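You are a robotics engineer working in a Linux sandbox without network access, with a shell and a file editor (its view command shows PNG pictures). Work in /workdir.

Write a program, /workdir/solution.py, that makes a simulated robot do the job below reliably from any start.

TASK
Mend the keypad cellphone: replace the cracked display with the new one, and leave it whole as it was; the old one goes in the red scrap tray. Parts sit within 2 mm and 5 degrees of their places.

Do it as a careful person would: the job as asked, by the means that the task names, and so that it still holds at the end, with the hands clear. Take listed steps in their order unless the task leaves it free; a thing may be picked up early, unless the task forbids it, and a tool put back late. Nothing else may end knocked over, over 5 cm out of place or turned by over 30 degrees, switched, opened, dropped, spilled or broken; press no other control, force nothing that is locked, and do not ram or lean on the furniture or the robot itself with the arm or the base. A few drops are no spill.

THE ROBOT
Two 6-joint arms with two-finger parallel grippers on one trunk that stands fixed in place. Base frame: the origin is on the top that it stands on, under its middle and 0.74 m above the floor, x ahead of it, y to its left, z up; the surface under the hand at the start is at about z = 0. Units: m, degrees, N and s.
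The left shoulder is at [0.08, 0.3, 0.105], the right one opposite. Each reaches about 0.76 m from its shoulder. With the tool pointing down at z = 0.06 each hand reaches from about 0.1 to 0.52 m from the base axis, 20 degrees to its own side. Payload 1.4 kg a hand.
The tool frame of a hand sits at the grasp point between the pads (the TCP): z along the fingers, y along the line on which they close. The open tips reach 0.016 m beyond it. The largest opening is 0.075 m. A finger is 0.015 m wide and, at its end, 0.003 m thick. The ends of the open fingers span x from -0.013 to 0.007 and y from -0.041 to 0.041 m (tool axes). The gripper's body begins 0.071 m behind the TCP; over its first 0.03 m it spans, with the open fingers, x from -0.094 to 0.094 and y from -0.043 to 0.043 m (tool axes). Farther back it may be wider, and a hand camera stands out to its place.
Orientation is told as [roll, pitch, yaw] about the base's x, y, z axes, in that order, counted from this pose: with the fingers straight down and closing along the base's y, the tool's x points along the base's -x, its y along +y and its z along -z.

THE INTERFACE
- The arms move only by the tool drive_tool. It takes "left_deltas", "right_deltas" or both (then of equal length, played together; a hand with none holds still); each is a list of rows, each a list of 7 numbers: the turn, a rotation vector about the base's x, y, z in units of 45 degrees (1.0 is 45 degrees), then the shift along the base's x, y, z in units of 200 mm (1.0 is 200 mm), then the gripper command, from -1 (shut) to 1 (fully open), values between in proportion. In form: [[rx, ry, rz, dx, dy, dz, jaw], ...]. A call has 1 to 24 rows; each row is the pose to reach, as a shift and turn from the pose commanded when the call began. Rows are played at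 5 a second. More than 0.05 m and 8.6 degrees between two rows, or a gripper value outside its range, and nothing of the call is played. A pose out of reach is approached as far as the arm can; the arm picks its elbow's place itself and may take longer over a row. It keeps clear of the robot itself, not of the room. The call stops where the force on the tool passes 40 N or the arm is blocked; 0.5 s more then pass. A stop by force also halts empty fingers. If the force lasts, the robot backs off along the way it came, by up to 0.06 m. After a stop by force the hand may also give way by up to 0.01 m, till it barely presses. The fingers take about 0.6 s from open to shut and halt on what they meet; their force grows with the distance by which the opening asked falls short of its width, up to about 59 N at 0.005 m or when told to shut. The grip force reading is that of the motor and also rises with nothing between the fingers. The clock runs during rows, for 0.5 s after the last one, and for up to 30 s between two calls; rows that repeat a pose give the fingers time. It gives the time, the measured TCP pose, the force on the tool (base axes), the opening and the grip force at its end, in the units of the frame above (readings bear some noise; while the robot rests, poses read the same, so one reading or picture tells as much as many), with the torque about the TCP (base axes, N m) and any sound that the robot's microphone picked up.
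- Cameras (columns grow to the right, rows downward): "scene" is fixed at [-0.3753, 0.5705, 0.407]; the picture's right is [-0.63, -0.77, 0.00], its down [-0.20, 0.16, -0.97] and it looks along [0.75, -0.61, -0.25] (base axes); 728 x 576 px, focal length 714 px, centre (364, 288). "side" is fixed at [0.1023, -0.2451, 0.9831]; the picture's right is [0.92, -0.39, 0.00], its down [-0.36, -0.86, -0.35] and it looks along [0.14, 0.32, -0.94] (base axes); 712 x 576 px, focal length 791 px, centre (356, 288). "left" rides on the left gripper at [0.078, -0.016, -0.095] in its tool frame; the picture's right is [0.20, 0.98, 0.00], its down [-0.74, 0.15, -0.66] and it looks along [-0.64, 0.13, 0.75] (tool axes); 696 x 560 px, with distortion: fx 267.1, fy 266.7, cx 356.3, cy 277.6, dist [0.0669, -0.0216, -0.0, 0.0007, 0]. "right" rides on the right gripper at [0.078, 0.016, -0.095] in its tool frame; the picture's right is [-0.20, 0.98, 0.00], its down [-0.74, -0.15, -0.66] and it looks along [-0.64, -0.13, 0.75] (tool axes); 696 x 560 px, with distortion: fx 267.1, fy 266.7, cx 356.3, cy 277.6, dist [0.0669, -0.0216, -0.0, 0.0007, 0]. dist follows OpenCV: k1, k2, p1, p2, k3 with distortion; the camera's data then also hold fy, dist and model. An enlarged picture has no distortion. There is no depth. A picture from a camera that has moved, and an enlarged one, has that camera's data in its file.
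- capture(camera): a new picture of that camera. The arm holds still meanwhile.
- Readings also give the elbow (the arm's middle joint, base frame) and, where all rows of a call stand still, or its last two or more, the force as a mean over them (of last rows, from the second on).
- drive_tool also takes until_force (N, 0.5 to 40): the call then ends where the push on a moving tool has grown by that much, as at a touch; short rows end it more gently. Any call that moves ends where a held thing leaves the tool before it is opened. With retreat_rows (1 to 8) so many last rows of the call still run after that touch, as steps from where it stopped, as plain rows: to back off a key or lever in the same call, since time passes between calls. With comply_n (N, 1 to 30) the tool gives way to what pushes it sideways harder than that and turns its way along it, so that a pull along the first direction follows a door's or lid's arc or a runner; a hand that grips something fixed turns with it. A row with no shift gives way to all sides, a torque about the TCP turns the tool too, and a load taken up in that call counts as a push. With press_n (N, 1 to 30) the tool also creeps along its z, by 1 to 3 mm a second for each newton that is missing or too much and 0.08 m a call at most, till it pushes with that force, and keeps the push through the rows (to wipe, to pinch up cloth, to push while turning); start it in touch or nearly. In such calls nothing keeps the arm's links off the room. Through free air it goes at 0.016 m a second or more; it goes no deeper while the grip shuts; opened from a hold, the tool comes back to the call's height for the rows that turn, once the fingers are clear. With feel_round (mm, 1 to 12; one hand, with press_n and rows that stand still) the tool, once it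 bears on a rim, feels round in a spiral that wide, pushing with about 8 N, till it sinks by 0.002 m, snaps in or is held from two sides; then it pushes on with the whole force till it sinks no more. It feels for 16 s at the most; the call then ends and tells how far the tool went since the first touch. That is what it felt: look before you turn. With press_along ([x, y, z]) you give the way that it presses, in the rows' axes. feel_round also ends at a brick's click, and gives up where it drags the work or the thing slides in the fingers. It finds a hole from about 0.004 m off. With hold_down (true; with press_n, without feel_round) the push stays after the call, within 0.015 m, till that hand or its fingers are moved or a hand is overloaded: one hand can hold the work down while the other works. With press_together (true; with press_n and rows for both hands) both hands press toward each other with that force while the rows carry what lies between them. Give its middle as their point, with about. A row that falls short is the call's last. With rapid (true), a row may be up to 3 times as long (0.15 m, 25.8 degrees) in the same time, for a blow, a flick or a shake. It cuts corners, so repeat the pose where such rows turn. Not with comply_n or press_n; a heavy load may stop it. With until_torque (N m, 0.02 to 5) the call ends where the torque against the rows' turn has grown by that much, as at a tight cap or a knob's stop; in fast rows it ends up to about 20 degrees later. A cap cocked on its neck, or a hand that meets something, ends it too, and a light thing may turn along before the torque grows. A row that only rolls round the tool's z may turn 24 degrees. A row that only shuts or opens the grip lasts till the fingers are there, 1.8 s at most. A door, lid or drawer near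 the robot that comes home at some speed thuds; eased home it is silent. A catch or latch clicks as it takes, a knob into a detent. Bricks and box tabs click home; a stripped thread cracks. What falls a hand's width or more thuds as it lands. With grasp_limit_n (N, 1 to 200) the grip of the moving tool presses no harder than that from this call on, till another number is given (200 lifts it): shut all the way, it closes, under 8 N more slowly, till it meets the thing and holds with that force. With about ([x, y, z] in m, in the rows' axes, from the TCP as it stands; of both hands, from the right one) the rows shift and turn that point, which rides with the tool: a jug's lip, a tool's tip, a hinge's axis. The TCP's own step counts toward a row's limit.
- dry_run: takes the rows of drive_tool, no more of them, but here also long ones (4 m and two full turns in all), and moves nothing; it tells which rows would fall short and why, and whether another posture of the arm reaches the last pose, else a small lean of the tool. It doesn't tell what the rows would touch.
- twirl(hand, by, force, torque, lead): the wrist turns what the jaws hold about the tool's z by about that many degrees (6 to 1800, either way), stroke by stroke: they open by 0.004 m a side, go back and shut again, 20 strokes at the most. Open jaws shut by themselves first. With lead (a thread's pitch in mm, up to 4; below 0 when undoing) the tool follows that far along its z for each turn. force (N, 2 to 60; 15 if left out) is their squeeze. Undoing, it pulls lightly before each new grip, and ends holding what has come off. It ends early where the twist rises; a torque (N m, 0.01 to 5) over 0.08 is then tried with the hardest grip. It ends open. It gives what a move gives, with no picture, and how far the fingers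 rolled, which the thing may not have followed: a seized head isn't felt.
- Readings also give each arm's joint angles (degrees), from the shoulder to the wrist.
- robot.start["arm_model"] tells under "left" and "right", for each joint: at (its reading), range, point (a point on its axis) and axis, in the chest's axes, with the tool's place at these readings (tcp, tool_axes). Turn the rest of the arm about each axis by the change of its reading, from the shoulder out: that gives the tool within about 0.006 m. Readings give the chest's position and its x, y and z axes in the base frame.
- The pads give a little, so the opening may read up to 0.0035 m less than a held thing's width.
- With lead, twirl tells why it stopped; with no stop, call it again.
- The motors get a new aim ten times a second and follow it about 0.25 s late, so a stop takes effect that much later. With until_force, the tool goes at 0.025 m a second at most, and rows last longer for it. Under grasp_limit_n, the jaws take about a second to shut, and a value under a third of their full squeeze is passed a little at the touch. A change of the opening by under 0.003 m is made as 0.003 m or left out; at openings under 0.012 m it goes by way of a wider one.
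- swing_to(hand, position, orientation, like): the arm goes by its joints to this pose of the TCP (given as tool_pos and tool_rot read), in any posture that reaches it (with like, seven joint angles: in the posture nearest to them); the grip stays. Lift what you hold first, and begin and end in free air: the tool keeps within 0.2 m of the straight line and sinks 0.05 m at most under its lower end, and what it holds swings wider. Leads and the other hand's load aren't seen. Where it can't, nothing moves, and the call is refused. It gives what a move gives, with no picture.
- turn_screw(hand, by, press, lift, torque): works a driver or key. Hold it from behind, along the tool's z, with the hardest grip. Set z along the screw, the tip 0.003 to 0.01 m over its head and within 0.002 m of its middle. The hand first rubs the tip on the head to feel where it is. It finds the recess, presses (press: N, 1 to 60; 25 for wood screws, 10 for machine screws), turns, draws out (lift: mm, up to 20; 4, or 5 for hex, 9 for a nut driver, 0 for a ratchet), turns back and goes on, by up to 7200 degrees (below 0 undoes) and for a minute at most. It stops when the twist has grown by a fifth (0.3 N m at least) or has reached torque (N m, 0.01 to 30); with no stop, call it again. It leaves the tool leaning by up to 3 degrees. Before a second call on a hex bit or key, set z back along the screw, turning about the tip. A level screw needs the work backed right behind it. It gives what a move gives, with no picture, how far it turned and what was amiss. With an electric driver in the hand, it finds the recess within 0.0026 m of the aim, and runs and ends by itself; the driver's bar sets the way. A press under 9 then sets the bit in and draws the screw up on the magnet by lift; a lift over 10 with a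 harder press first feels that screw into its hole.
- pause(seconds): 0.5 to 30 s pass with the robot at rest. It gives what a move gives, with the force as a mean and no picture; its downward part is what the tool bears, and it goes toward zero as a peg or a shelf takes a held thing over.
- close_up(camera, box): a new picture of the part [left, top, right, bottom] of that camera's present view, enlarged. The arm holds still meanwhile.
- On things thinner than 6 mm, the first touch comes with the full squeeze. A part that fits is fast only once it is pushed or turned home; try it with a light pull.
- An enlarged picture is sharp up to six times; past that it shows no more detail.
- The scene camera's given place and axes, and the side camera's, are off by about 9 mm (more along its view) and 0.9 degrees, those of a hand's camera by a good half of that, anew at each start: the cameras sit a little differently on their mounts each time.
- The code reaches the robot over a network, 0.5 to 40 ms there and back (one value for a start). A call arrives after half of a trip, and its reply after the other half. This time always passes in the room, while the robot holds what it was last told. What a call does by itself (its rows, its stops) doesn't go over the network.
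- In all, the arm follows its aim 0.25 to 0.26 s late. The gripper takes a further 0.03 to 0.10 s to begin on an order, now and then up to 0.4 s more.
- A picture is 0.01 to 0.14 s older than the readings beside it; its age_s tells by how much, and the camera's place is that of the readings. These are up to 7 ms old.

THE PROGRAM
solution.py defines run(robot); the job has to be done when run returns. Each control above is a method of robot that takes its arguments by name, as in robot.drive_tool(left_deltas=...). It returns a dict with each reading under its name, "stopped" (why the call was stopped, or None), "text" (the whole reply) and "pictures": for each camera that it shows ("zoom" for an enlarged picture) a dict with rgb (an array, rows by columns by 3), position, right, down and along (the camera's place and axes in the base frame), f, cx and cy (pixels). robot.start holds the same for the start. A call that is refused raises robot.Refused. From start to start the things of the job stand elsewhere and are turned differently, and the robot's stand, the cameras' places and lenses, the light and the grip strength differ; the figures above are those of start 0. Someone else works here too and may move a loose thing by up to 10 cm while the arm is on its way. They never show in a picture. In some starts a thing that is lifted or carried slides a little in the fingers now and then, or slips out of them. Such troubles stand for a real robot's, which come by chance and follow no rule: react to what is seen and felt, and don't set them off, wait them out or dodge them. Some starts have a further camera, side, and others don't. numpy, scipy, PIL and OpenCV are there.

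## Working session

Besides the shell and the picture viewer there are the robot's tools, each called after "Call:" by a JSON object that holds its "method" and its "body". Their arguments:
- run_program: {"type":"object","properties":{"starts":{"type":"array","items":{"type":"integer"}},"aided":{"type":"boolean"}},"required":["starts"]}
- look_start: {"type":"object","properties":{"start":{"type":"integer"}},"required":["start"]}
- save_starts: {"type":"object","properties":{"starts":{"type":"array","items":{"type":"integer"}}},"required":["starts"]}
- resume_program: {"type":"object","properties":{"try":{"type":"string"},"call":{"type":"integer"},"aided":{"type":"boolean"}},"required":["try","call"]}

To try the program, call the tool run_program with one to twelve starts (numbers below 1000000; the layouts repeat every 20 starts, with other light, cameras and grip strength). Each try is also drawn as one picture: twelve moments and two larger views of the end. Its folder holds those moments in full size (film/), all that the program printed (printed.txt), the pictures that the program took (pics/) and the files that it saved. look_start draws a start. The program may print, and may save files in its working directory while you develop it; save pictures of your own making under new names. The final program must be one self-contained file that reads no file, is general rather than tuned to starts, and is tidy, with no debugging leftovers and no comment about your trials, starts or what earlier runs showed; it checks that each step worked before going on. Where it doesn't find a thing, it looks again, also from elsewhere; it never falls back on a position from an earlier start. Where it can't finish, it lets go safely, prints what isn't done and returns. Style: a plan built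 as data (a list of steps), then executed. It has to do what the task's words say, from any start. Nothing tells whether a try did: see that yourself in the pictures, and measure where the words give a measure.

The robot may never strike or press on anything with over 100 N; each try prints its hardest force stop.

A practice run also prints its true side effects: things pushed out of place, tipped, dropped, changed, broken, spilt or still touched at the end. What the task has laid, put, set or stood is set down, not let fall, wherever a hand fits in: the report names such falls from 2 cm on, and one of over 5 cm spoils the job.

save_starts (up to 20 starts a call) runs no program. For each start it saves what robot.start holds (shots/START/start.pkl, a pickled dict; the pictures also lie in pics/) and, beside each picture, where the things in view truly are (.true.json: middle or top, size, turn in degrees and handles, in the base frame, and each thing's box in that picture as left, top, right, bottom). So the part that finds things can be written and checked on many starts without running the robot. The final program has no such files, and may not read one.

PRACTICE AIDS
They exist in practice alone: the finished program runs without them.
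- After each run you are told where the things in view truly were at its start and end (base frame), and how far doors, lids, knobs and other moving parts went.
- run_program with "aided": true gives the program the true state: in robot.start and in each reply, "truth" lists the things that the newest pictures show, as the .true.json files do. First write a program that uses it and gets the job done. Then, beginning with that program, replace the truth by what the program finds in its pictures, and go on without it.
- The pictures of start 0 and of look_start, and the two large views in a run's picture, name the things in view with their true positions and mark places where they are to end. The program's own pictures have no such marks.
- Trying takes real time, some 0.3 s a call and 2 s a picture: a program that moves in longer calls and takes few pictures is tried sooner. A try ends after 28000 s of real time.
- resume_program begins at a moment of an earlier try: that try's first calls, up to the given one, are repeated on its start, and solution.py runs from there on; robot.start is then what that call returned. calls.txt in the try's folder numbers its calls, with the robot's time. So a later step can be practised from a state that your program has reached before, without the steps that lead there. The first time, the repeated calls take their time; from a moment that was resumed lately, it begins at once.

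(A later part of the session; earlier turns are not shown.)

```bash
cd /workdir; ls; ls src dev runs; wc -l src/*; cat src/a_geometry.py src/b_shapes.py
```

```text
__pycache__
dev
pics
runs
shots
solution.py
src
start0
v
dev:
arm.py
base0.py
bundle.py
debug.py
env.py
ev.py
fits.py
geo.py
id.py
kin.py
mk.sh
models.py
mont.py
new.py
plot.py
pshapes.py
redo.py
seat.py
servo.py
src_v1
surv.py
t1.py
t2.py
t3.py
t4.py
t5.py
t6.py
t7.py
t8.py
t9.py
x_id.py

runs:
002_start6
003_start6
004_start6
005_start6
006_start6
007_start6
008_start6
009_start6
010_start0
010_start1
010_start10
010_start11
010_start12
010_start14
010_start16
010_start2
010_start3
010_start4
010_start7
010_start9
011_start13
011_start15
011_start17
011_start19
011_start5
011_start8
012_start0
012_start11
012_start6
013_start0
013_start11
013_start13
013_start6
014_start11
014_start13
015_start11
015_start12
015_start6
016_start11
016_start12

src:
a_geometry.py
b_shapes.py
c_vision.py
d_arm.py
e_things.py
f_job.py
   83 src/a_geometry.py
  203 src/b_shapes.py
  167 src/c_vision.py
  185 src/d_arm.py
   47 src/e_things.py
  318 src/f_job.py
 1003 total
"""Replace the cracked display of a keypad phone that lies face down in a vice.

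Lengths are in millimetres and angles in degrees.  Each hand finds things with its own camera, by
fitting edge models to its pictures, and looks again as it comes near, because the arm's readings
are off by an amount that changes with its posture.  The left hand works on the phone; what it
cannot reach is passed to or from the right hand by way of the bench.
"""
import copy
import functools
import itertools
from dataclasses import dataclass

import cv2
import numpy as np
from scipy.spatial import ConvexHull
from scipy.spatial.transform import Rotation

norm = np.linalg.norm


class Trouble(Exception):
    """A step did not have the effect that it should."""


class Lost(Trouble):
    """A thing is not where it should be."""

    def __init__(self, thing, how="is not where it was"):
        super().__init__(f"the {thing.name} {how}")
        self.thing = thing


# ---------------------------------------------------------------------------------- rigid motions

def pose(x=0.0, y=0.0, z=0.0, roll=0.0, pitch=0.0, yaw=0.0):
    frame = np.eye(4)
    frame[:3, :3] = Rotation.from_euler("xyz", [roll, pitch, yaw], degrees=True).as_matrix()
    frame[:3, 3] = x, y, z
    return frame


def inv(frame):
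    return np.linalg.inv(frame)


def apply(frame, points):
    return np.asarray(points, float) @ frame[:3, :3].T + frame[:3, 3]


def twist(motion):
    """The frame for a shift and a rotation vector."""
    frame = np.eye(4)
    frame[:3, :3] = Rotation.from_rotvec(motion[3:], degrees=True).as_matrix()
    frame[:3, 3] = motion[:3]
    return frame


def offset(goal, now=np.eye(4)):
    """The shift and rotation vector, in the outer axes, that take one frame to another."""
    turn = Rotation.from_matrix(goal[:3, :3] @ now[:3, :3].T).as_rotvec(degrees=True)
    return np.r_[goal[:3, 3] - now[:3, 3], turn]


def rigid(axes, origin):
    """The frame with these (rounded) axes."""
    frame = np.eye(4)
    frame[:3, :3] = Rotation.from_matrix(np.transpose(axes)).as_matrix()
    frame[:3, 3] = origin
    return frame


def heading(frame):
    return np.degrees(np.arctan2(frame[1, 0], frame[0, 0]))


def wrap(angle):
    return (angle + 180) % 360 - 180


DOWN = pose(pitch=180)  # the tool's axes when it points down with no yaw
HALF_TURN = pose(yaw=180)


# ----------------------------------------------------------------------------------------- shapes

# How the logarithm of (red, green, blue) changes on entering an outline; ANY stands for any change.
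ANY, LIGHT, DARK, RED, GREEN, BLUE, YELLOW = range(7)
TONES = np.array([(0, 0, 0), (0.58, 0.58, 0.58), (-0.58, -0.58, -0.58), (1, -0.5, -0.5),
                  (-0.8, 1, -0.2), (-1, 0.3, 0.7), (0.6, 0.4, -1)])
# An edge is sharp from everywhere, or only where the wall at it faces toward or away from the eye.
ALWAYS, NEAR, FAR = 0, 1, -1
RIB_ROWS, RIB_TOP, PEDESTAL_TOP, TRAY_FLOOR = (-75, 0, 75), 12, 12, 4


def box(x0, x1, y0, y1, radius=0, facets=4):
    """A rectangle, anticlockwise from its corner at (x1, y1)."""
    corners = np.array([(x1, y1), (x0, y1), (x0, y0), (x1, y0)], float)
    if not radius:
        return corners
    centres = corners - radius * np.array([(1, 1), (-1, 1), (-1, -1), (1, -1)])
    angles = np.radians(90 * np.arange(4)[:, None] + np.linspace(0, 90, facets + 1))
    return (centres[:, None] + radius * np.stack([np.cos(angles), np.sin(angles)], -1)).reshape(-1, 2)


def slab(length, width, radius=0, facets=4):
    return box(-length / 2, length / 2, -width / 2, width / 2, radius, facets)


def cuboid(size, margin=0):
    """The corners of a box that stands on the origin, widened by a margin."""
    return np.array([(x, y, z) for x, y in slab(size[0] + 2 * margin, size[1] + 2 * margin) for z in (0, size[2])])


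def disc(x, y, radius, facets=16):
    angles = np.arange(facets) * 2 * np.pi / facets
    return np.c_[x + radius * np.cos(angles), y + radius * np.sin(angles)]


class Shape:
    """Points on the edges of a rigid thing, and the convex solids by which it hides things."""

    def __init__(self):
        self.points, self.along, self.outward = np.zeros((3, 0, 3))
        self.tone, self.facing = np.zeros((2, 0), int)
        self.solids = []

    def segment(self, start, end, outward, tone, count, facing=ALWAYS):
        start, run = np.array(start, float), np.subtract(end, start)
        self.points = np.r_[self.points, start + run * (np.arange(count)[:, None] + 0.5) / count]
        self.along = np.r_[self.along, [run / norm(run)] * count]
        self.outward = np.r_[self.outward, [outward] * count]
        self.tone = np.r_[self.tone, [tone] * count]
        self.facing = np.r_[self.facing, [facing] * count]
        return self

    def edge(self, outline, z, tone, facing=ALWAYS, step=2.0, sides=None):
        """Add a level outline, or the listed sides of it."""
        for side in range(len(outline)) if sides is None else sides:
            start, end = np.array(outline[side]), np.array(outline[(side + 1) % len(outline)])
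            length = norm(end - start)
            dx, dy = (end - start) / length
            self.segment((*start, z), (*end, z), (dy, -dx, 0), tone, max(1, round(length / step)), facing)
        return self

    def hull(self, corners):
        self.solids.append(np.unique(ConvexHull(corners).equations.round(5), axis=0))
        return self

    def solid(self, outline, bottom, top):
        return self.hull([(x, y, z) for x, y in outline for z in (bottom, top)])

    def block(self, outline, bottom, top, tone, step=2.0, sides=None):
        """Add a solid with upright walls, and its silhouette."""
        self.edge(outline, bottom, tone, NEAR, step, sides).edge(outline, top, tone, FAR, step, sides)
        return self.solid(outline, bottom, top)

    def placed(self, frame):
        shape = copy.copy(self)
        shape.points = apply(frame, self.points)
        shape.along, shape.outward = self.along @ frame[:3, :3].T, self.outward @ frame[:3, :3].T
        shape.solids = [faces @ inv(frame) for faces in self.solids]
        return shape

    def __add__(self, other):
        shape = Shape()
        for name in ("points", "along", "outward", "tone", "facing"):
            setattr(shape, name, np.r_[getattr(self, name), getattr(other, name)])
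        shape.solids = self.solids + other.solids
        return shape

    def hides(self, eye, points, margin):
        """Which points lie behind the solids, grown by the margin, as seen from the eye."""
        hidden = np.zeros(len(points), bool)
        for faces in self.solids:
            rate = (points - eye) @ faces[:, :3].T + 1e-9
            crossing = (margin - faces[:, :3] @ eye - faces[:, 3]) / rate
            enters = np.where(rate < 0, crossing, 0).max(1, initial=0)
            hidden |= enters < np.where(rate > 0, crossing, 1).min(1, initial=1)
        return hidden


@functools.lru_cache
def gripper(gap):
    """The fingers and the body of a hand, in its tool's frame."""
    shape = Shape()
    for side in (1, -1):
        def at(x, out, z):
            return x, side * (gap / 2 + out), z

        def section(z, back, thickness):
            return [at(x, out, z) for x in (6.5, back) for out in (0, thickness)]

        shape.segment(at(6.5, 2.91, 14), at(6.5, 6.85, -8), (0, side, 0), DARK, 14)
        shape.segment(at(6.5, 8.5, -14), at(6.5, 15, -29.5), (0, side, 0), DARK, 10)
        shape.segment(at(5, 0, 15.3), at(-4, 0, 15.3), (0, -side, 0), DARK, 8, NEAR)
        shape.segment(at(-5.94, 0, 14), at(-23.5, 0.3, -6), (0, -side, 0), DARK, 12, NEAR)
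        shape.segment(at(6, 1.1, 16), at(6, 2, 16), (0, 0, 1), DARK, 4)
        shape.hull(section(16, -5, 2.7) + section(-11, -29, 6.6))
        shape.hull(section(-11, -29, 6.6) + section(-50, -80, 22))
    return shape.solid(box(-90, 10, -65, 65), -110, -50)


def vice():
    """The vice with the phone's front shell in it; x runs from the keypad to the camera end."""
    shape = Shape().edge(box(-93.4, 93.8, -44.1, 43.6), 4.8, LIGHT, step=2.5)
    for x, y in itertools.product((-86, 86), (-36, 36)):
        shape.edge(disc(x, y, 3.85, 12), 7, LIGHT)
    jaw, rim = box(-70, -56, -13.1, 12.75), slab(112.1, 47.1, 9)
    shape.edge(jaw, 23.1, BLUE, step=1.2).edge(jaw, 6.8, DARK, NEAR, step=1, sides=[1])
    shape.edge(box(56, 69.5, -12.9, 12.6), 23.1, BLUE, FAR, sides=(0, 2, 3))
    shape.edge(rim, 23.65, DARK, FAR).edge(rim, 22, DARK, NEAR)
    shape.edge(box(-50, -8, -18, 18, 3), 23.9, LIGHT, step=1.5, sides=(4, 9, 14, 19))
    for x, y in itertools.product(np.arange(-45.5, -13, 8), (-11.5, 0, 11.5)):
        shape.edge(disc(x, y, 1.35, 6), 23.9, LIGHT)
    for x, y in itertools.product((-48, 48), (-14, 14)):
        shape.solid(disc(x, y, 3.5, 8), 23, 27)
    shape.solid(box(-70, -55, -13, 13), 6, 22.9).solid(box(55, 70, -13, 13), 6, 22.9)
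    return shape.solid(slab(100, 36), 6, 22).solid(box(74, 100, -11, 11), 6, 21).solid(slab(111.6, 46.6, 9), 22, 23)


def ribbed_rest():
    shape = Shape().block(slab(150, 220), 1.2, 3, BLUE, step=5)
    for x, y in itertools.product((-45, -15, 15, 45), RIB_ROWS):
        rib = box(x - 2.8, x + 2.8, y - 12.8, y + 12.8)
        shape.edge(rib, RIB_TOP, LIGHT, step=6).solid(rib, 3, RIB_TOP)
    return shape


def spare_rest():
    return Shape().block(slab(80, 70), 1.2, 3, BLUE, step=3)


def scrap_tray():
    return Shape().block(slab(130, 100, 8), 1, 24, RED, step=3)


def display(new):
    """The back of a display: a new one bears a green spot, the cracked one a red cross."""
    shape = Shape().edge(box(-21.9, 22.1, -17.6, 17.6), 3.8, ANY, FAR, step=1.5).solid(slab(44, 35), 0, 3.7)
    shape.edge(box(-22, -12, -11, 11), 3.8, YELLOW, step=1.2, sides=(0, 2, 3))
    shape.edge(box(-20.5, -17.4, -9.1, 9.1), 3.8, LIGHT, step=1.5)
    if new:
        return shape.edge(disc(6.1, 2.05, 6.5, 24), 3.8, GREEN)
    for angle in (45, -45):
        shape += Shape().edge(slab(23, 1.5), 3.8, RED, sides=(0, 2)).placed(pose(5.15, 1, yaw=angle))
    return shape


def board():
    shape = Shape().edge(slab(107.1, 42.05, 7.5), 1, ANY).solid(slab(107, 42, 7.5), 0, 0.9)
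    for shield in (box(5.95, 40.05, -15.05, 15.05), box(-30.1, -4.1, -9.05, 8.95)):
        shape.edge(shield, 2.75, LIGHT, step=1.5)
    shape.edge(box(-25.9, -10.2, -5.9, 5.85), 2.75, YELLOW, step=1.5)
    return shape.edge(disc(48, 14, 3.05), 1, LIGHT).edge(disc(-48, 14, 3.05), 1, LIGHT)


def chassis():
    body, rim = box(-56.1, 56.1, -23.35, 23.5, 9), box(-54.5, 54.3, -21.8, 21.8, 7.5, 2)
    shape = Shape().block(body, 0.25, 6.95, ANY, step=2.5).edge(body, 6.95, LIGHT, NEAR, step=2.5)
    for end in ([(-24.7, 21.8), *rim[3:9], (-24.7, -21.8)], [(29.2, -21.8), *rim[9:], *rim[:3], (29.2, 21.8)]):
        shape.edge(end, 12.1, ANY, FAR, step=2.5, sides=range(7)).edge(end, 12.1, LIGHT, NEAR, sides=range(7))
        shape.edge(end, 12.1, LIGHT, sides=[7]).solid(end, 7, 12.1)
    for x, y in itertools.product((-24.5, 19), (-22, 17.4)):
        shape.solid(box(x, x + 10, y, y + 4.6), 7, 12.1)
    shape.edge(box(-15.6, 20.5, -11, 11.1), 7.1, LIGHT, step=1.5)
    return shape.edge(disc(43.9, 8, 3.9), 12.7, DARK).edge(disc(39.9, -7.95, 5.9, 24), 12.7, DARK)


def battery():
    label = box(-26.1, 21.4, -16.9, 16.85)
    shape = Shape().edge(label, 5.5, LIGHT, FAR, step=1.5, sides=(0, 1, 2)).edge(label, 5.5, LIGHT, step=1, sides=[3])
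    shape.edge(box(-22.5, -13.5, -13.4, -4.4), 5.5, DARK, step=1, sides=(1, 2))
    for y in (5, 8, 11):
        shape.edge(box(23.65, 26.55, y - 0.9, y + 0.9), 5.5, YELLOW, step=1.5)
    return shape.solid(slab(53, 34), 0, 5.2)


def cover():
    body = slab(113.2, 47.7, 9.5)
    shape = Shape().edge(body, 6, RED, FAR, step=2.5).edge(body, 0, RED, NEAR, step=2.5, sides=(4, 14))
    shape.edge(box(-55.4, 55.5, -22.8, 23.2, 8.5), 6.95, LIGHT, NEAR, step=2.5).solid(body, 0, 6.2)
    for x in 34.6 + 2.2 * np.arange(5):
        shape.segment((x, -12, 7.35), (x, -4, 7.35), (-1, 0, 0), DARK, 3)
    return shape.edge(disc(43.6, 7.95, 4.8), 7.35, BLUE).edge(disc(43.6, 7.95, 3.5), 7.35, DARK)
```

```bash
cd /workdir; cat src/c_vision.py
```

```text
# ----------------------------------------------------------------------------------------- vision

SCATTER = np.r_[np.zeros((1, 6)), np.random.default_rng(0).normal(size=(39, 6))]


@dataclass
class Fit:
    """Where a shape was seen, the share of its edge points that met an edge, and how many were in view.

    The share is low if the edges of any one tone are missing: that tells the two displays apart.
    """
    frame: np.ndarray
    share: float
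    count: int

    @property
    def merit(self):
        return self.share * self.count / (self.count + 30)


class View:
    """A picture of a hand's camera, with the camera's frame and the gripper that is in the way."""

    def __init__(self, picture, camera, blinds=None):
        rgb, self.focal = picture["rgb"], picture["f"]
        self.centre = np.array([picture["cx"], picture["cy"]]) - 0.5
        if picture.get("dist") is not None:
            ideal = np.array([[self.focal, 0, self.centre[0]], [0, self.focal, self.centre[1]], [0, 0, 1]])
            lens = ideal.copy()
            lens[1, 1] = picture["fy"]
            maps = cv2.initUndistortRectifyMap(lens, np.array(picture["dist"]), None, ideal, rgb.shape[1::-1], cv2.CV_32F)
            rgb = cv2.remap(rgb, *maps, cv2.INTER_LINEAR, borderMode=cv2.BORDER_REPLICATE)
        self.log = cv2.GaussianBlur(np.log(rgb.astype(np.float32) + 12), (0, 0), 0.7)
        self.size = np.array(rgb.shape[1::-1])
        self.camera, self.eye, self.blinds = camera, camera[:3, 3], blinds or Shape()

    def behind(self, shape):
        """The same view, with one more shape in the way."""
        view = copy.copy(self)
        view.blinds = self.blinds + shape
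        return view

    def project(self, points):
        local = apply(inv(self.camera), points)
        return local[..., :2] / np.maximum(local[..., 2:], 1) * self.focal + self.centre

    def scale(self, frame):
        """Pixels to the millimetre at a frame's origin."""
        return self.focal / max(apply(inv(self.camera), frame[:3, 3])[2], 50)

    def visible(self, shape, frame):
        """The indices of the shape's edge points that the picture should show."""
        eye, points = apply(inv(frame), self.eye), apply(frame, shape.points)
        pixels = self.project(points)
        shown = shape.facing * ((eye - shape.points) * shape.outward).sum(1) >= 0
        shown &= ((pixels > 4) & (pixels < self.size - 5)).all(1)
        shown &= ~shape.hides(eye, shape.points, -0.25) & ~self.blinds.hides(self.eye, points, 0.8)
        return np.flatnonzero(shown)

    def edges(self, shape, frame, shown, reach, count=4):
        """For each shown point: its normal in the picture, and the distances and weights of the edges along it."""
        points = shape.points[shown]
        pixels = self.project(apply(frame, points))
        along = self.project(apply(frame, points + 0.1 * shape.along[shown])) - pixels
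        along /= norm(along, axis=1)[:, None] + 1e-9
        normal = along[:, ::-1] * (-1, 1)
        outward = self.project(apply(frame, points + 0.1 * shape.outward[shown])) - pixels
        normal *= np.where((outward * normal).sum(1) < 0, -1, 1)[:, None]

        steps = np.arange(-reach - 1, reach + 1.1, 0.5)
        line = pixels[:, None] + steps[:, None] * normal[:, None]
        profile = sum(self.sample(self.log, line + aside * along[:, None]) for aside in (-1.5, 0, 1.5)) / 3
        change, tone = profile[:, :-2] - profile[:, 2:], shape.tone[shown]
        strength = np.where((tone == ANY)[:, None], norm(change, axis=2), (change * TONES[tone][:, None]).sum(2))
        before, here, after = strength[:, :-2], strength[:, 1:-1], strength[:, 2:]
        peaks = here * ((here >= before) & (here > after) & (here > 0.04))
        places = steps[2:-2] + (peaks > 0) * 0.25 * (before - after) / np.minimum(before - 2 * here + after, -1e-9)
        best = np.arange(len(shown))[:, None], np.argsort(-peaks)[:, :count]
        return normal, places[best], np.minimum(peaks[best] / 0.12, 1)

    @staticmethod
    def sample(image, pixels):
        return cv2.remap(image, pixels.astype(np.float32), None, cv2.INTER_LINEAR, borderMode=cv2.BORDER_REPLICATE)

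    def track(self, shape, guess, spread, within=4.0):
        """Refine a frame that is right to within so many millimetres, from many starts at once.

        The spread tells how far the shape is expected to be shifted along and turned about its axes.
        """
        middle = pose(*shape.points.mean(0))
        frame, stiffness, scale = guess @ middle, 1 / np.square(spread), self.scale(guess @ middle)
        for reach, starts in zip(np.geomspace(max(1.4 * within * scale, 4), 2, 4), (40, 20, 10, 1)):
            shown = self.visible(shape, frame @ inv(middle))
            if len(shown) < 8:
                return Fit(guess, 0, len(shown))
            normal, places, weight = self.edges(shape, frame @ inv(middle), shown, round(reach))
            arms, seen = shape.points[shown] - middle[:3, 3], inv(self.camera) @ frame
            local = apply(seen, arms)
            sideways = (local[:, :2] * normal).sum(1) / local[:, 2]
            pull = (np.c_[normal, -sideways] * self.focal / local[:, 2:]) @ seen[:3, :3]
            slope = np.c_[pull, np.radians(np.cross(arms, pull))]
            squares = (slope[:, :, None] * slope[:, None]).reshape(-1, 36)
            drift = offset(inv(guess @ middle) @ frame)
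            motions = SCATTER[:starts] * np.divide(spread, spread[0]) * reach / scale / 3
            for width in np.geomspace(reach / 3, max(0.5, reach / 10), 7):
                miss = (motions @ slope.T)[..., None] - places
                match = 1 / (1 + (miss / width) ** 2)
                trust = weight * (match / width) ** 2
                motions = motions - np.linalg.solve(
                    (trust.sum(2) @ squares).reshape(-1, 6, 6) + np.diag(stiffness),
                    ((trust * miss).sum(2) @ slope + stiffness * (drift + motions))[..., None])[..., 0]
            best = np.argmax((weight * match).max(2).sum(1) - (drift + motions) ** 2 @ stiffness)
            frame = frame @ twist(motions[best])
        met, tones = ((weight > 0) & (abs(miss[best]) < max(0.8, 0.25 * scale))).any(1), shape.tone[shown]
        weakest = min((met[tones == tone].sum() + 2) / ((tones == tone).sum() + 2) for tone in set(tones))
        return Fit(frame @ inv(middle), min(met.mean(), 2.5 * weakest), len(shown))

    def candidates(self, shape, plane, span, turns, cell, count):
        """Likely frames of a shape that lies on a plane, within span of the plane's origin."""
        shown = np.flatnonzero((shape.facing == NEAR) | ~shape.hides(np.array([0, 0, 1e3]), shape.points, -0.25))
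        shown = shown[np.linspace(0, len(shown) - 1, min(len(shown), 160)).astype(int)]
        inner, border = int(span / cell), int(norm(shape.points[:, :2], axis=1).max() / cell) + 2
        ticks = np.arange(-inner - border, inner + border + 1) * cell
        smooth = cv2.GaussianBlur(self.log, (0, 0), 0.4 * cell * self.scale(plane))

        @functools.cache
        def gradients(z):
            pixels = self.project(apply(plane, np.stack(np.meshgrid(ticks, ticks, z), -1)[:, :, 0]))
            flat = self.sample(smooth, pixels)
            inside = ((pixels > 2) & (pixels < self.size - 3)).all(2)[..., None]
            return [cv2.Sobel(flat, -1, *axis, scale=0.25) * inside for axis in ((1, 0), (0, 1))]

        @functools.cache
        def response(z, tone, sector):
            gx, gy = gradients(z)
            cos, sin = np.cos(sector * np.pi / 12), np.sin(sector * np.pi / 12)
            across, along = -cos * gx - sin * gy, norm(cos * gy - sin * gx, axis=2)
            strength = norm(across, axis=2) if tone == ANY else across @ TONES[tone]
            return cv2.dilate(np.clip((strength - 1.5 * along) / 0.15, 0, 1).astype(np.float32), np.ones((3, 3)))

        scores = np.zeros((len(turns), 2 * inner + 1, 2 * inner + 1), np.float32)
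        for score, turn in zip(scores, turns):
            spin = pose(yaw=turn)
            points, outward = apply(spin, shape.points[shown]), apply(spin, shape.outward[shown])
            sectors = np.round(np.arctan2(outward[:, 1], outward[:, 0]) * 12 / np.pi).astype(int) % 24
            for (x, y, z), tone, sector in zip(points, shape.tone[shown], sectors):
                column, row = border + round(x / cell), border + round(y / cell)
                score += response(2 * cell * round(z / (2 * cell)), tone, sector)[
                    row:row + 2 * inner + 1, column:column + 2 * inner + 1]
            score[:] = cv2.blur(score, (3, 3))
        for _ in range(count):
            turn, row, column = np.unravel_index(scores.argmax(), scores.shape)
            yield plane @ pose((column - inner) * cell, (row - inner) * cell, yaw=turns[turn])
            alike = abs(wrap(np.subtract(turns, turns[turn]))) < 20
            scores[alike, max(row - 3, 0):row + 4, max(column - 3, 0):column + 4] = 0

    def search(self, shape, plane, span, spread, count=4):
        """The best fit of a shape that lies on or near a plane, turned any way and perhaps aslant."""
        cell = np.clip(span / 40, 1.5, 3)
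        frames = [plane, *self.candidates(shape, plane, span, np.arange(0, 360, 5), cell, count)]
        best = max((self.track(shape, frame, spread, 2.5 * cell) for frame in frames), key=lambda fit: fit.merit)
        changes = [np.eye(4), HALF_TURN]
        if best.share < 0.8:
            changes += [pose(roll=12), pose(roll=-12), pose(pitch=12), pose(pitch=-12)]
        return max(best, *(self.track(shape, best.frame @ change, spread) for change in changes), key=lambda fit: fit.merit)
```

```bash
cd /workdir; cat src/d_arm.py src/e_things.py
```

```text
# ------------------------------------------------------------------------------------------- arms

TIPS = 16  # from the grasp point to the ends of the fingers
WIDE = 75
TRAVEL = 80  # the height of the grasp point between places


class Chain:
    """Kinematics of one arm, from the robot's own description of it."""

    def __init__(self, model, chest):
        live = [i for i, axis in enumerate(model["axis"]) if any(axis)]
        self.zero, axes, points, self.range = (np.array(model[key])[live] for key in ("at", "axis", "point", "range"))
        self.axes = axes / norm(axes, axis=1)[:, None]
        self.points = (points + chest) * 1000
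        self.tool = rigid(model["tool_axes"], np.add(model["tcp"], chest) * 1000)
        self.foot = self.points[0, :2]

    def forward(self, joints):
        """The tool's frame and its change per degree of each joint."""
        frame, axes, points = np.eye(4), [], []
        for axis, point, angle in zip(self.axes, self.points, joints - self.zero):
            axes.append(frame[:3, :3] @ axis)
            points.append(apply(frame, point))
            link = np.eye(4)
            link[:3, :3] = cv2.Rodrigues(axis * np.radians(angle))[0]
            link[:3, 3] = point - link[:3, :3] @ point
            frame = frame @ link
        frame = frame @ self.tool
        sweep = np.radians(np.cross(axes, frame[:3, 3] - points))
        return frame, np.c_[sweep, axes].T

    def polar(self, frame):
        """Bearing, radius and height of a frame about the arm's foot, and its roll, pitch and yaw there."""
        x, y = frame[:2, 3] - self.foot
        bearing = np.degrees(np.arctan2(y, x))
        yaw, pitch, roll = Rotation.from_matrix((pose(yaw=-bearing) @ frame)[:3, :3]).as_euler("zyx", degrees=True)
        return np.array([bearing, np.hypot(x, y), frame[2, 3], roll, pitch, yaw])

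    def frame(self, bearing, radius, z, roll=0, pitch=0, yaw=0):
        return pose(*self.foot, yaw=bearing) @ pose(radius, 0, z, roll=roll) @ pose(pitch=pitch) @ pose(yaw=yaw)

    def reaches(self, goal, margin=4):
        """Whether the tool can take a pose in which it points about downward."""
        bearing, *_, yaw = self.polar(goal @ DOWN)
        joints = np.array([bearing, 15, 100, 65, 90, yaw])
        joints[[0, 5]] *= np.sign(self.axes[[0, 5], 2])
        for _ in range(25):
            frame, slope = self.forward(joints)
            step = np.linalg.solve(slope, offset(goal, frame))
            joints = joints + step / max(1, abs(step).max() / 20)
            if abs(step).max() < 0.01:
                return all((joints > self.range[:, 0] + margin) & (joints < self.range[:, 1] - margin))
        return False

    def leaned(self, goal):
        """The goal, with the tool leaning outward by as much as it takes to reach it."""
        place = self.polar(goal @ DOWN)
        for lean in range(35):
            leaning = self.frame(*place - (0, 0, 0, 0, lean, 0)) @ DOWN
            if self.reaches(leaning, margin=1):
                return leaning
        raise Trouble("a place is out of the arm's reach")


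class Arm:
    """An arm with its gripper and its camera, and the part that it holds."""

    def __init__(self, robot, side):
        self.robot, self.side = robot, side
        self.chain = Chain(robot.start["arm_model"][side], robot.start["chest position"])
        self.outward = np.sign(self.chain.foot[1])
        self.opening, self.part, self.hold, self.sounds = WIDE, None, None, ""
        self.level = self.chain.frame(0, 0, 0)
        self.read(robot.start)
        self.lens = {key: robot.start["pictures"][side][key] for key in ("f", "cx", "cy", "dist")}
        picture = robot.start["pictures"][side]
        self.size = np.array(picture["rgb"].shape[1::-1])
        camera = rigid([picture[axis] for axis in ("right", "down", "along")], np.multiply(picture["position"], 1000))
        self.mount = inv(self.tool) @ camera

    def read(self, reply):
        self.tool = pose(*np.multiply(reply[self.side + "_tool_pos"], 1000), *reply[self.side + "_tool_rot"]) @ DOWN
        self.force = np.array(reply[self.side + "_contact_force"])
        self.gap = reply[self.side + "_finger_gap"] * 1000
        self.sounds += "".join(line for line in reply["text"].splitlines() if "heard" in line)

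    def drive(self, motions, **options):
        """Play shifts and turns, each counted from the present aim; tell why the call was stopped, if it was."""
        rows = [[*(motion[3:] / 45), *(motion[:3] / 200), 2 * self.opening / WIDE - 1] for motion in motions]
        reply = self.robot.drive_tool(**{self.side + "_deltas": np.array(rows).tolist()}, **options)
        self.read(reply)
        if self.part and self.gap < self.part.size[1] - 6:
            part, self.part = self.part, None
            part.frame = self.bench_at(self.tool @ self.hold)
            raise Lost(part, "slipped from the fingers")
        return reply["stopped"]

    def move(self, goal):
        """Go through free air, swinging about the foot."""
        start, end = self.chain.polar(self.tool @ DOWN), self.chain.polar(self.chain.leaned(goal) @ DOWN)
        sweep = np.radians(abs(end[0] - start[0])) * max(start[1], end[1])
        turn = norm([*(end - start)[3:5], (end - start)[[0, 5]].sum()])
        count = int(max(np.hypot(sweep, norm((end - start)[1:3])) / 22, turn / 5, 2)) + 1
        shares = np.r_[np.linspace(0, 1, count + 1), 1, 1]
        path = [self.chain.frame(*start + (end - start) * share ** 2 * (3 - 2 * share)) @ DOWN for share in shares]
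        for first in range(0, len(path) - 1, 24):
            stopped = self.drive([offset(frame, path[first]) for frame in path[first + 1:first + 25]])
            if stopped:
                raise Trouble(f"the {self.side} arm was stopped: {stopped}")

    def settle(self, goal, tolerance=1.5, lever=40, tries=3):
        """Correct the aim until the points within a lever's length of the tool are where they should be."""
        goal = self.chain.leaned(goal)
        if norm(offset(goal, self.tool)[:3]) > 6 or norm(offset(goal, self.tool)[3:]) > 4:
            self.move(goal)
        for _ in range(tries):
            miss = offset(goal, self.tool)
            if np.hypot(norm(miss[:3]), lever * np.radians(norm(miss[3:]))) < tolerance:
                return
            self.drive([miss, miss])

    def nudge(self, goal):
        """Correct the aim once, by what the tool is short of a goal nearby."""
        miss = offset(goal, self.tool)
        self.drive([miss * 0.6, miss, miss])

    def rise(self, height=TRAVEL):
        if self.tool[2, 3] < height - 8:
            self.move(pose(z=height - self.tool[2, 3]) @ self.tool)

    def travel(self, goal, height=TRAVEL):
        """Go to above a pose, high enough to clear what is on the bench."""
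        self.rise()
        self.move(pose(z=max(height - goal[2, 3], 0)) @ goal)

    def park(self):
        if self.outward * self.chain.polar(self.tool)[0] < 0 or self.tool[2, 3] < 100:
            self.travel(self.chain.frame(10 * self.outward, 250, 120, yaw=-60 * self.outward) @ DOWN)

    def jaws(self, opening, **options):
        self.opening = min(opening, WIDE)
        self.drive(np.zeros((3, 6)), **options)

    def touch(self, depth, force=5):
        """Sink along the fingers until something is met; tell whether it was."""
        for _ in range(int(np.ceil(depth / 25))):
            step = np.r_[self.tool[:3, 2], 0, 0, 0] * min(depth, 25) / 20
            if self.drive([step * row for row in range(1, 21)], until_force=force):
                return True
        return False

    def learn_level(self, frame):
        """Note how the bench lies in this arm's readings, from a frame that lies on it."""
        self.level = frame

    def bench_at(self, frame):
        """The frame on the bench that lies under a frame and has its heading."""
        bearing, radius, *_, yaw = self.chain.polar(pose(*frame[:2, 3], yaw=heading(frame)))
        return self.chain.frame(bearing, radius, *self.chain.polar(self.level)[2:5], yaw)

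    def look(self, points=None):
        """A picture of the hand's camera: enlarged to these points, or else whole."""
        if points is None:
            picture = self.robot.capture(camera=self.side)["pictures"][self.side]
        else:
            local = apply(inv(self.tool @ self.mount), points)
            rays = local[:, :2] / np.maximum(local[:, 2:], 10)
            rays *= 1 + self.lens["dist"][0] * np.minimum((rays ** 2).sum(1, keepdims=True), 1)
            pixels = rays * self.lens["f"] + (self.lens["cx"], self.lens["cy"])
            low = np.clip(pixels.min(0), 0, self.size - 60)
            corners = [int(edge) for edge in (*low, *np.clip(pixels.max(0), low + 60, self.size))]
            picture = self.robot.close_up(camera=self.side, box=corners)["pictures"]["zoom"]
        return View(picture, self.tool @ self.mount, gripper(round(self.gap, 1)).placed(self.tool))

    def calibrate(self):
        """Find how the camera sits on the hand, from a picture of the open fingers."""
        view = self.look(apply(self.tool, cuboid((40, 110, 50), 4) - (5, 0, 32)))
        view.blinds = Shape()
        fit = view.track(gripper(round(self.gap, 1)), self.tool, (6, 6, 6, 0.4, 0.4, 0.4), within=9)
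        if fit.share < 0.7:
            raise Trouble(f"the {self.side} camera does not show the fingers clearly")
        self.mount = inv(fit.frame) @ view.camera


# ----------------------------------------------------------------------------------------- things

@dataclass(eq=False)
class Thing:
    """Something on the bench; its frame is in the middle of its underside, as last seen."""
    name: str
    shape: Shape
    size: tuple
    frame: np.ndarray = None


@dataclass(eq=False)
class Part(Thing):
    """A part of the phone, which is held across its width."""
    seat: np.ndarray = None  # its frame in the phone
    tips: float = 2  # how far above its underside the fingers end
    squeeze: float = 200
    guides: float = 5.5  # how far above its seat it meets what guides it
    hollow: float = 0  # how far it sinks over the ribs
    clicks: bool = False

    @property
    def grip(self):
        return pose(z=self.tips + TIPS) @ DOWN


def phone_parts():
    """The parts in the phone, from the shell upward, and the new display."""
    screen = dict(size=(44, 35, 3.9), seat=pose(18, 0, 23), tips=1.6, squeeze=20, guides=2.3)
    return [
        Part("cracked display", display(new=False), **screen),
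        Part("board", board(), (107.7, 42.7, 2.7), seat=pose(z=27), tips=-1.5, squeeze=20, guides=3.7),
        Part("chassis", chassis(), (112, 47, 12.6), seat=pose(z=24.1), guides=3.7, clicks=True),
        Part("battery", battery(), (53, 34, 5.3), seat=pose(2.5, 0, 31.2), tips=1.2),
        Part("back cover", cover(), (113, 48, 7.2), seat=pose(z=31.2), hollow=6, clicks=True),
    ], Part("new display", display(new=True), **screen)


def clearance(frame, size, other, other_size):
    """The gap between the ground plans of two boxes, along the axis that parts them most."""
    gaps = []
    for first, first_size, second, second_size in ((frame, size, other, other_size), (other, other_size, frame, size)):
        corners = apply(inv(first) @ second, cuboid(second_size))[:, :2]
        gaps += [*np.maximum(corners.min(0), -corners.max(0)) - np.divide(first_size[:2], 2)]
    return max(gaps)
```

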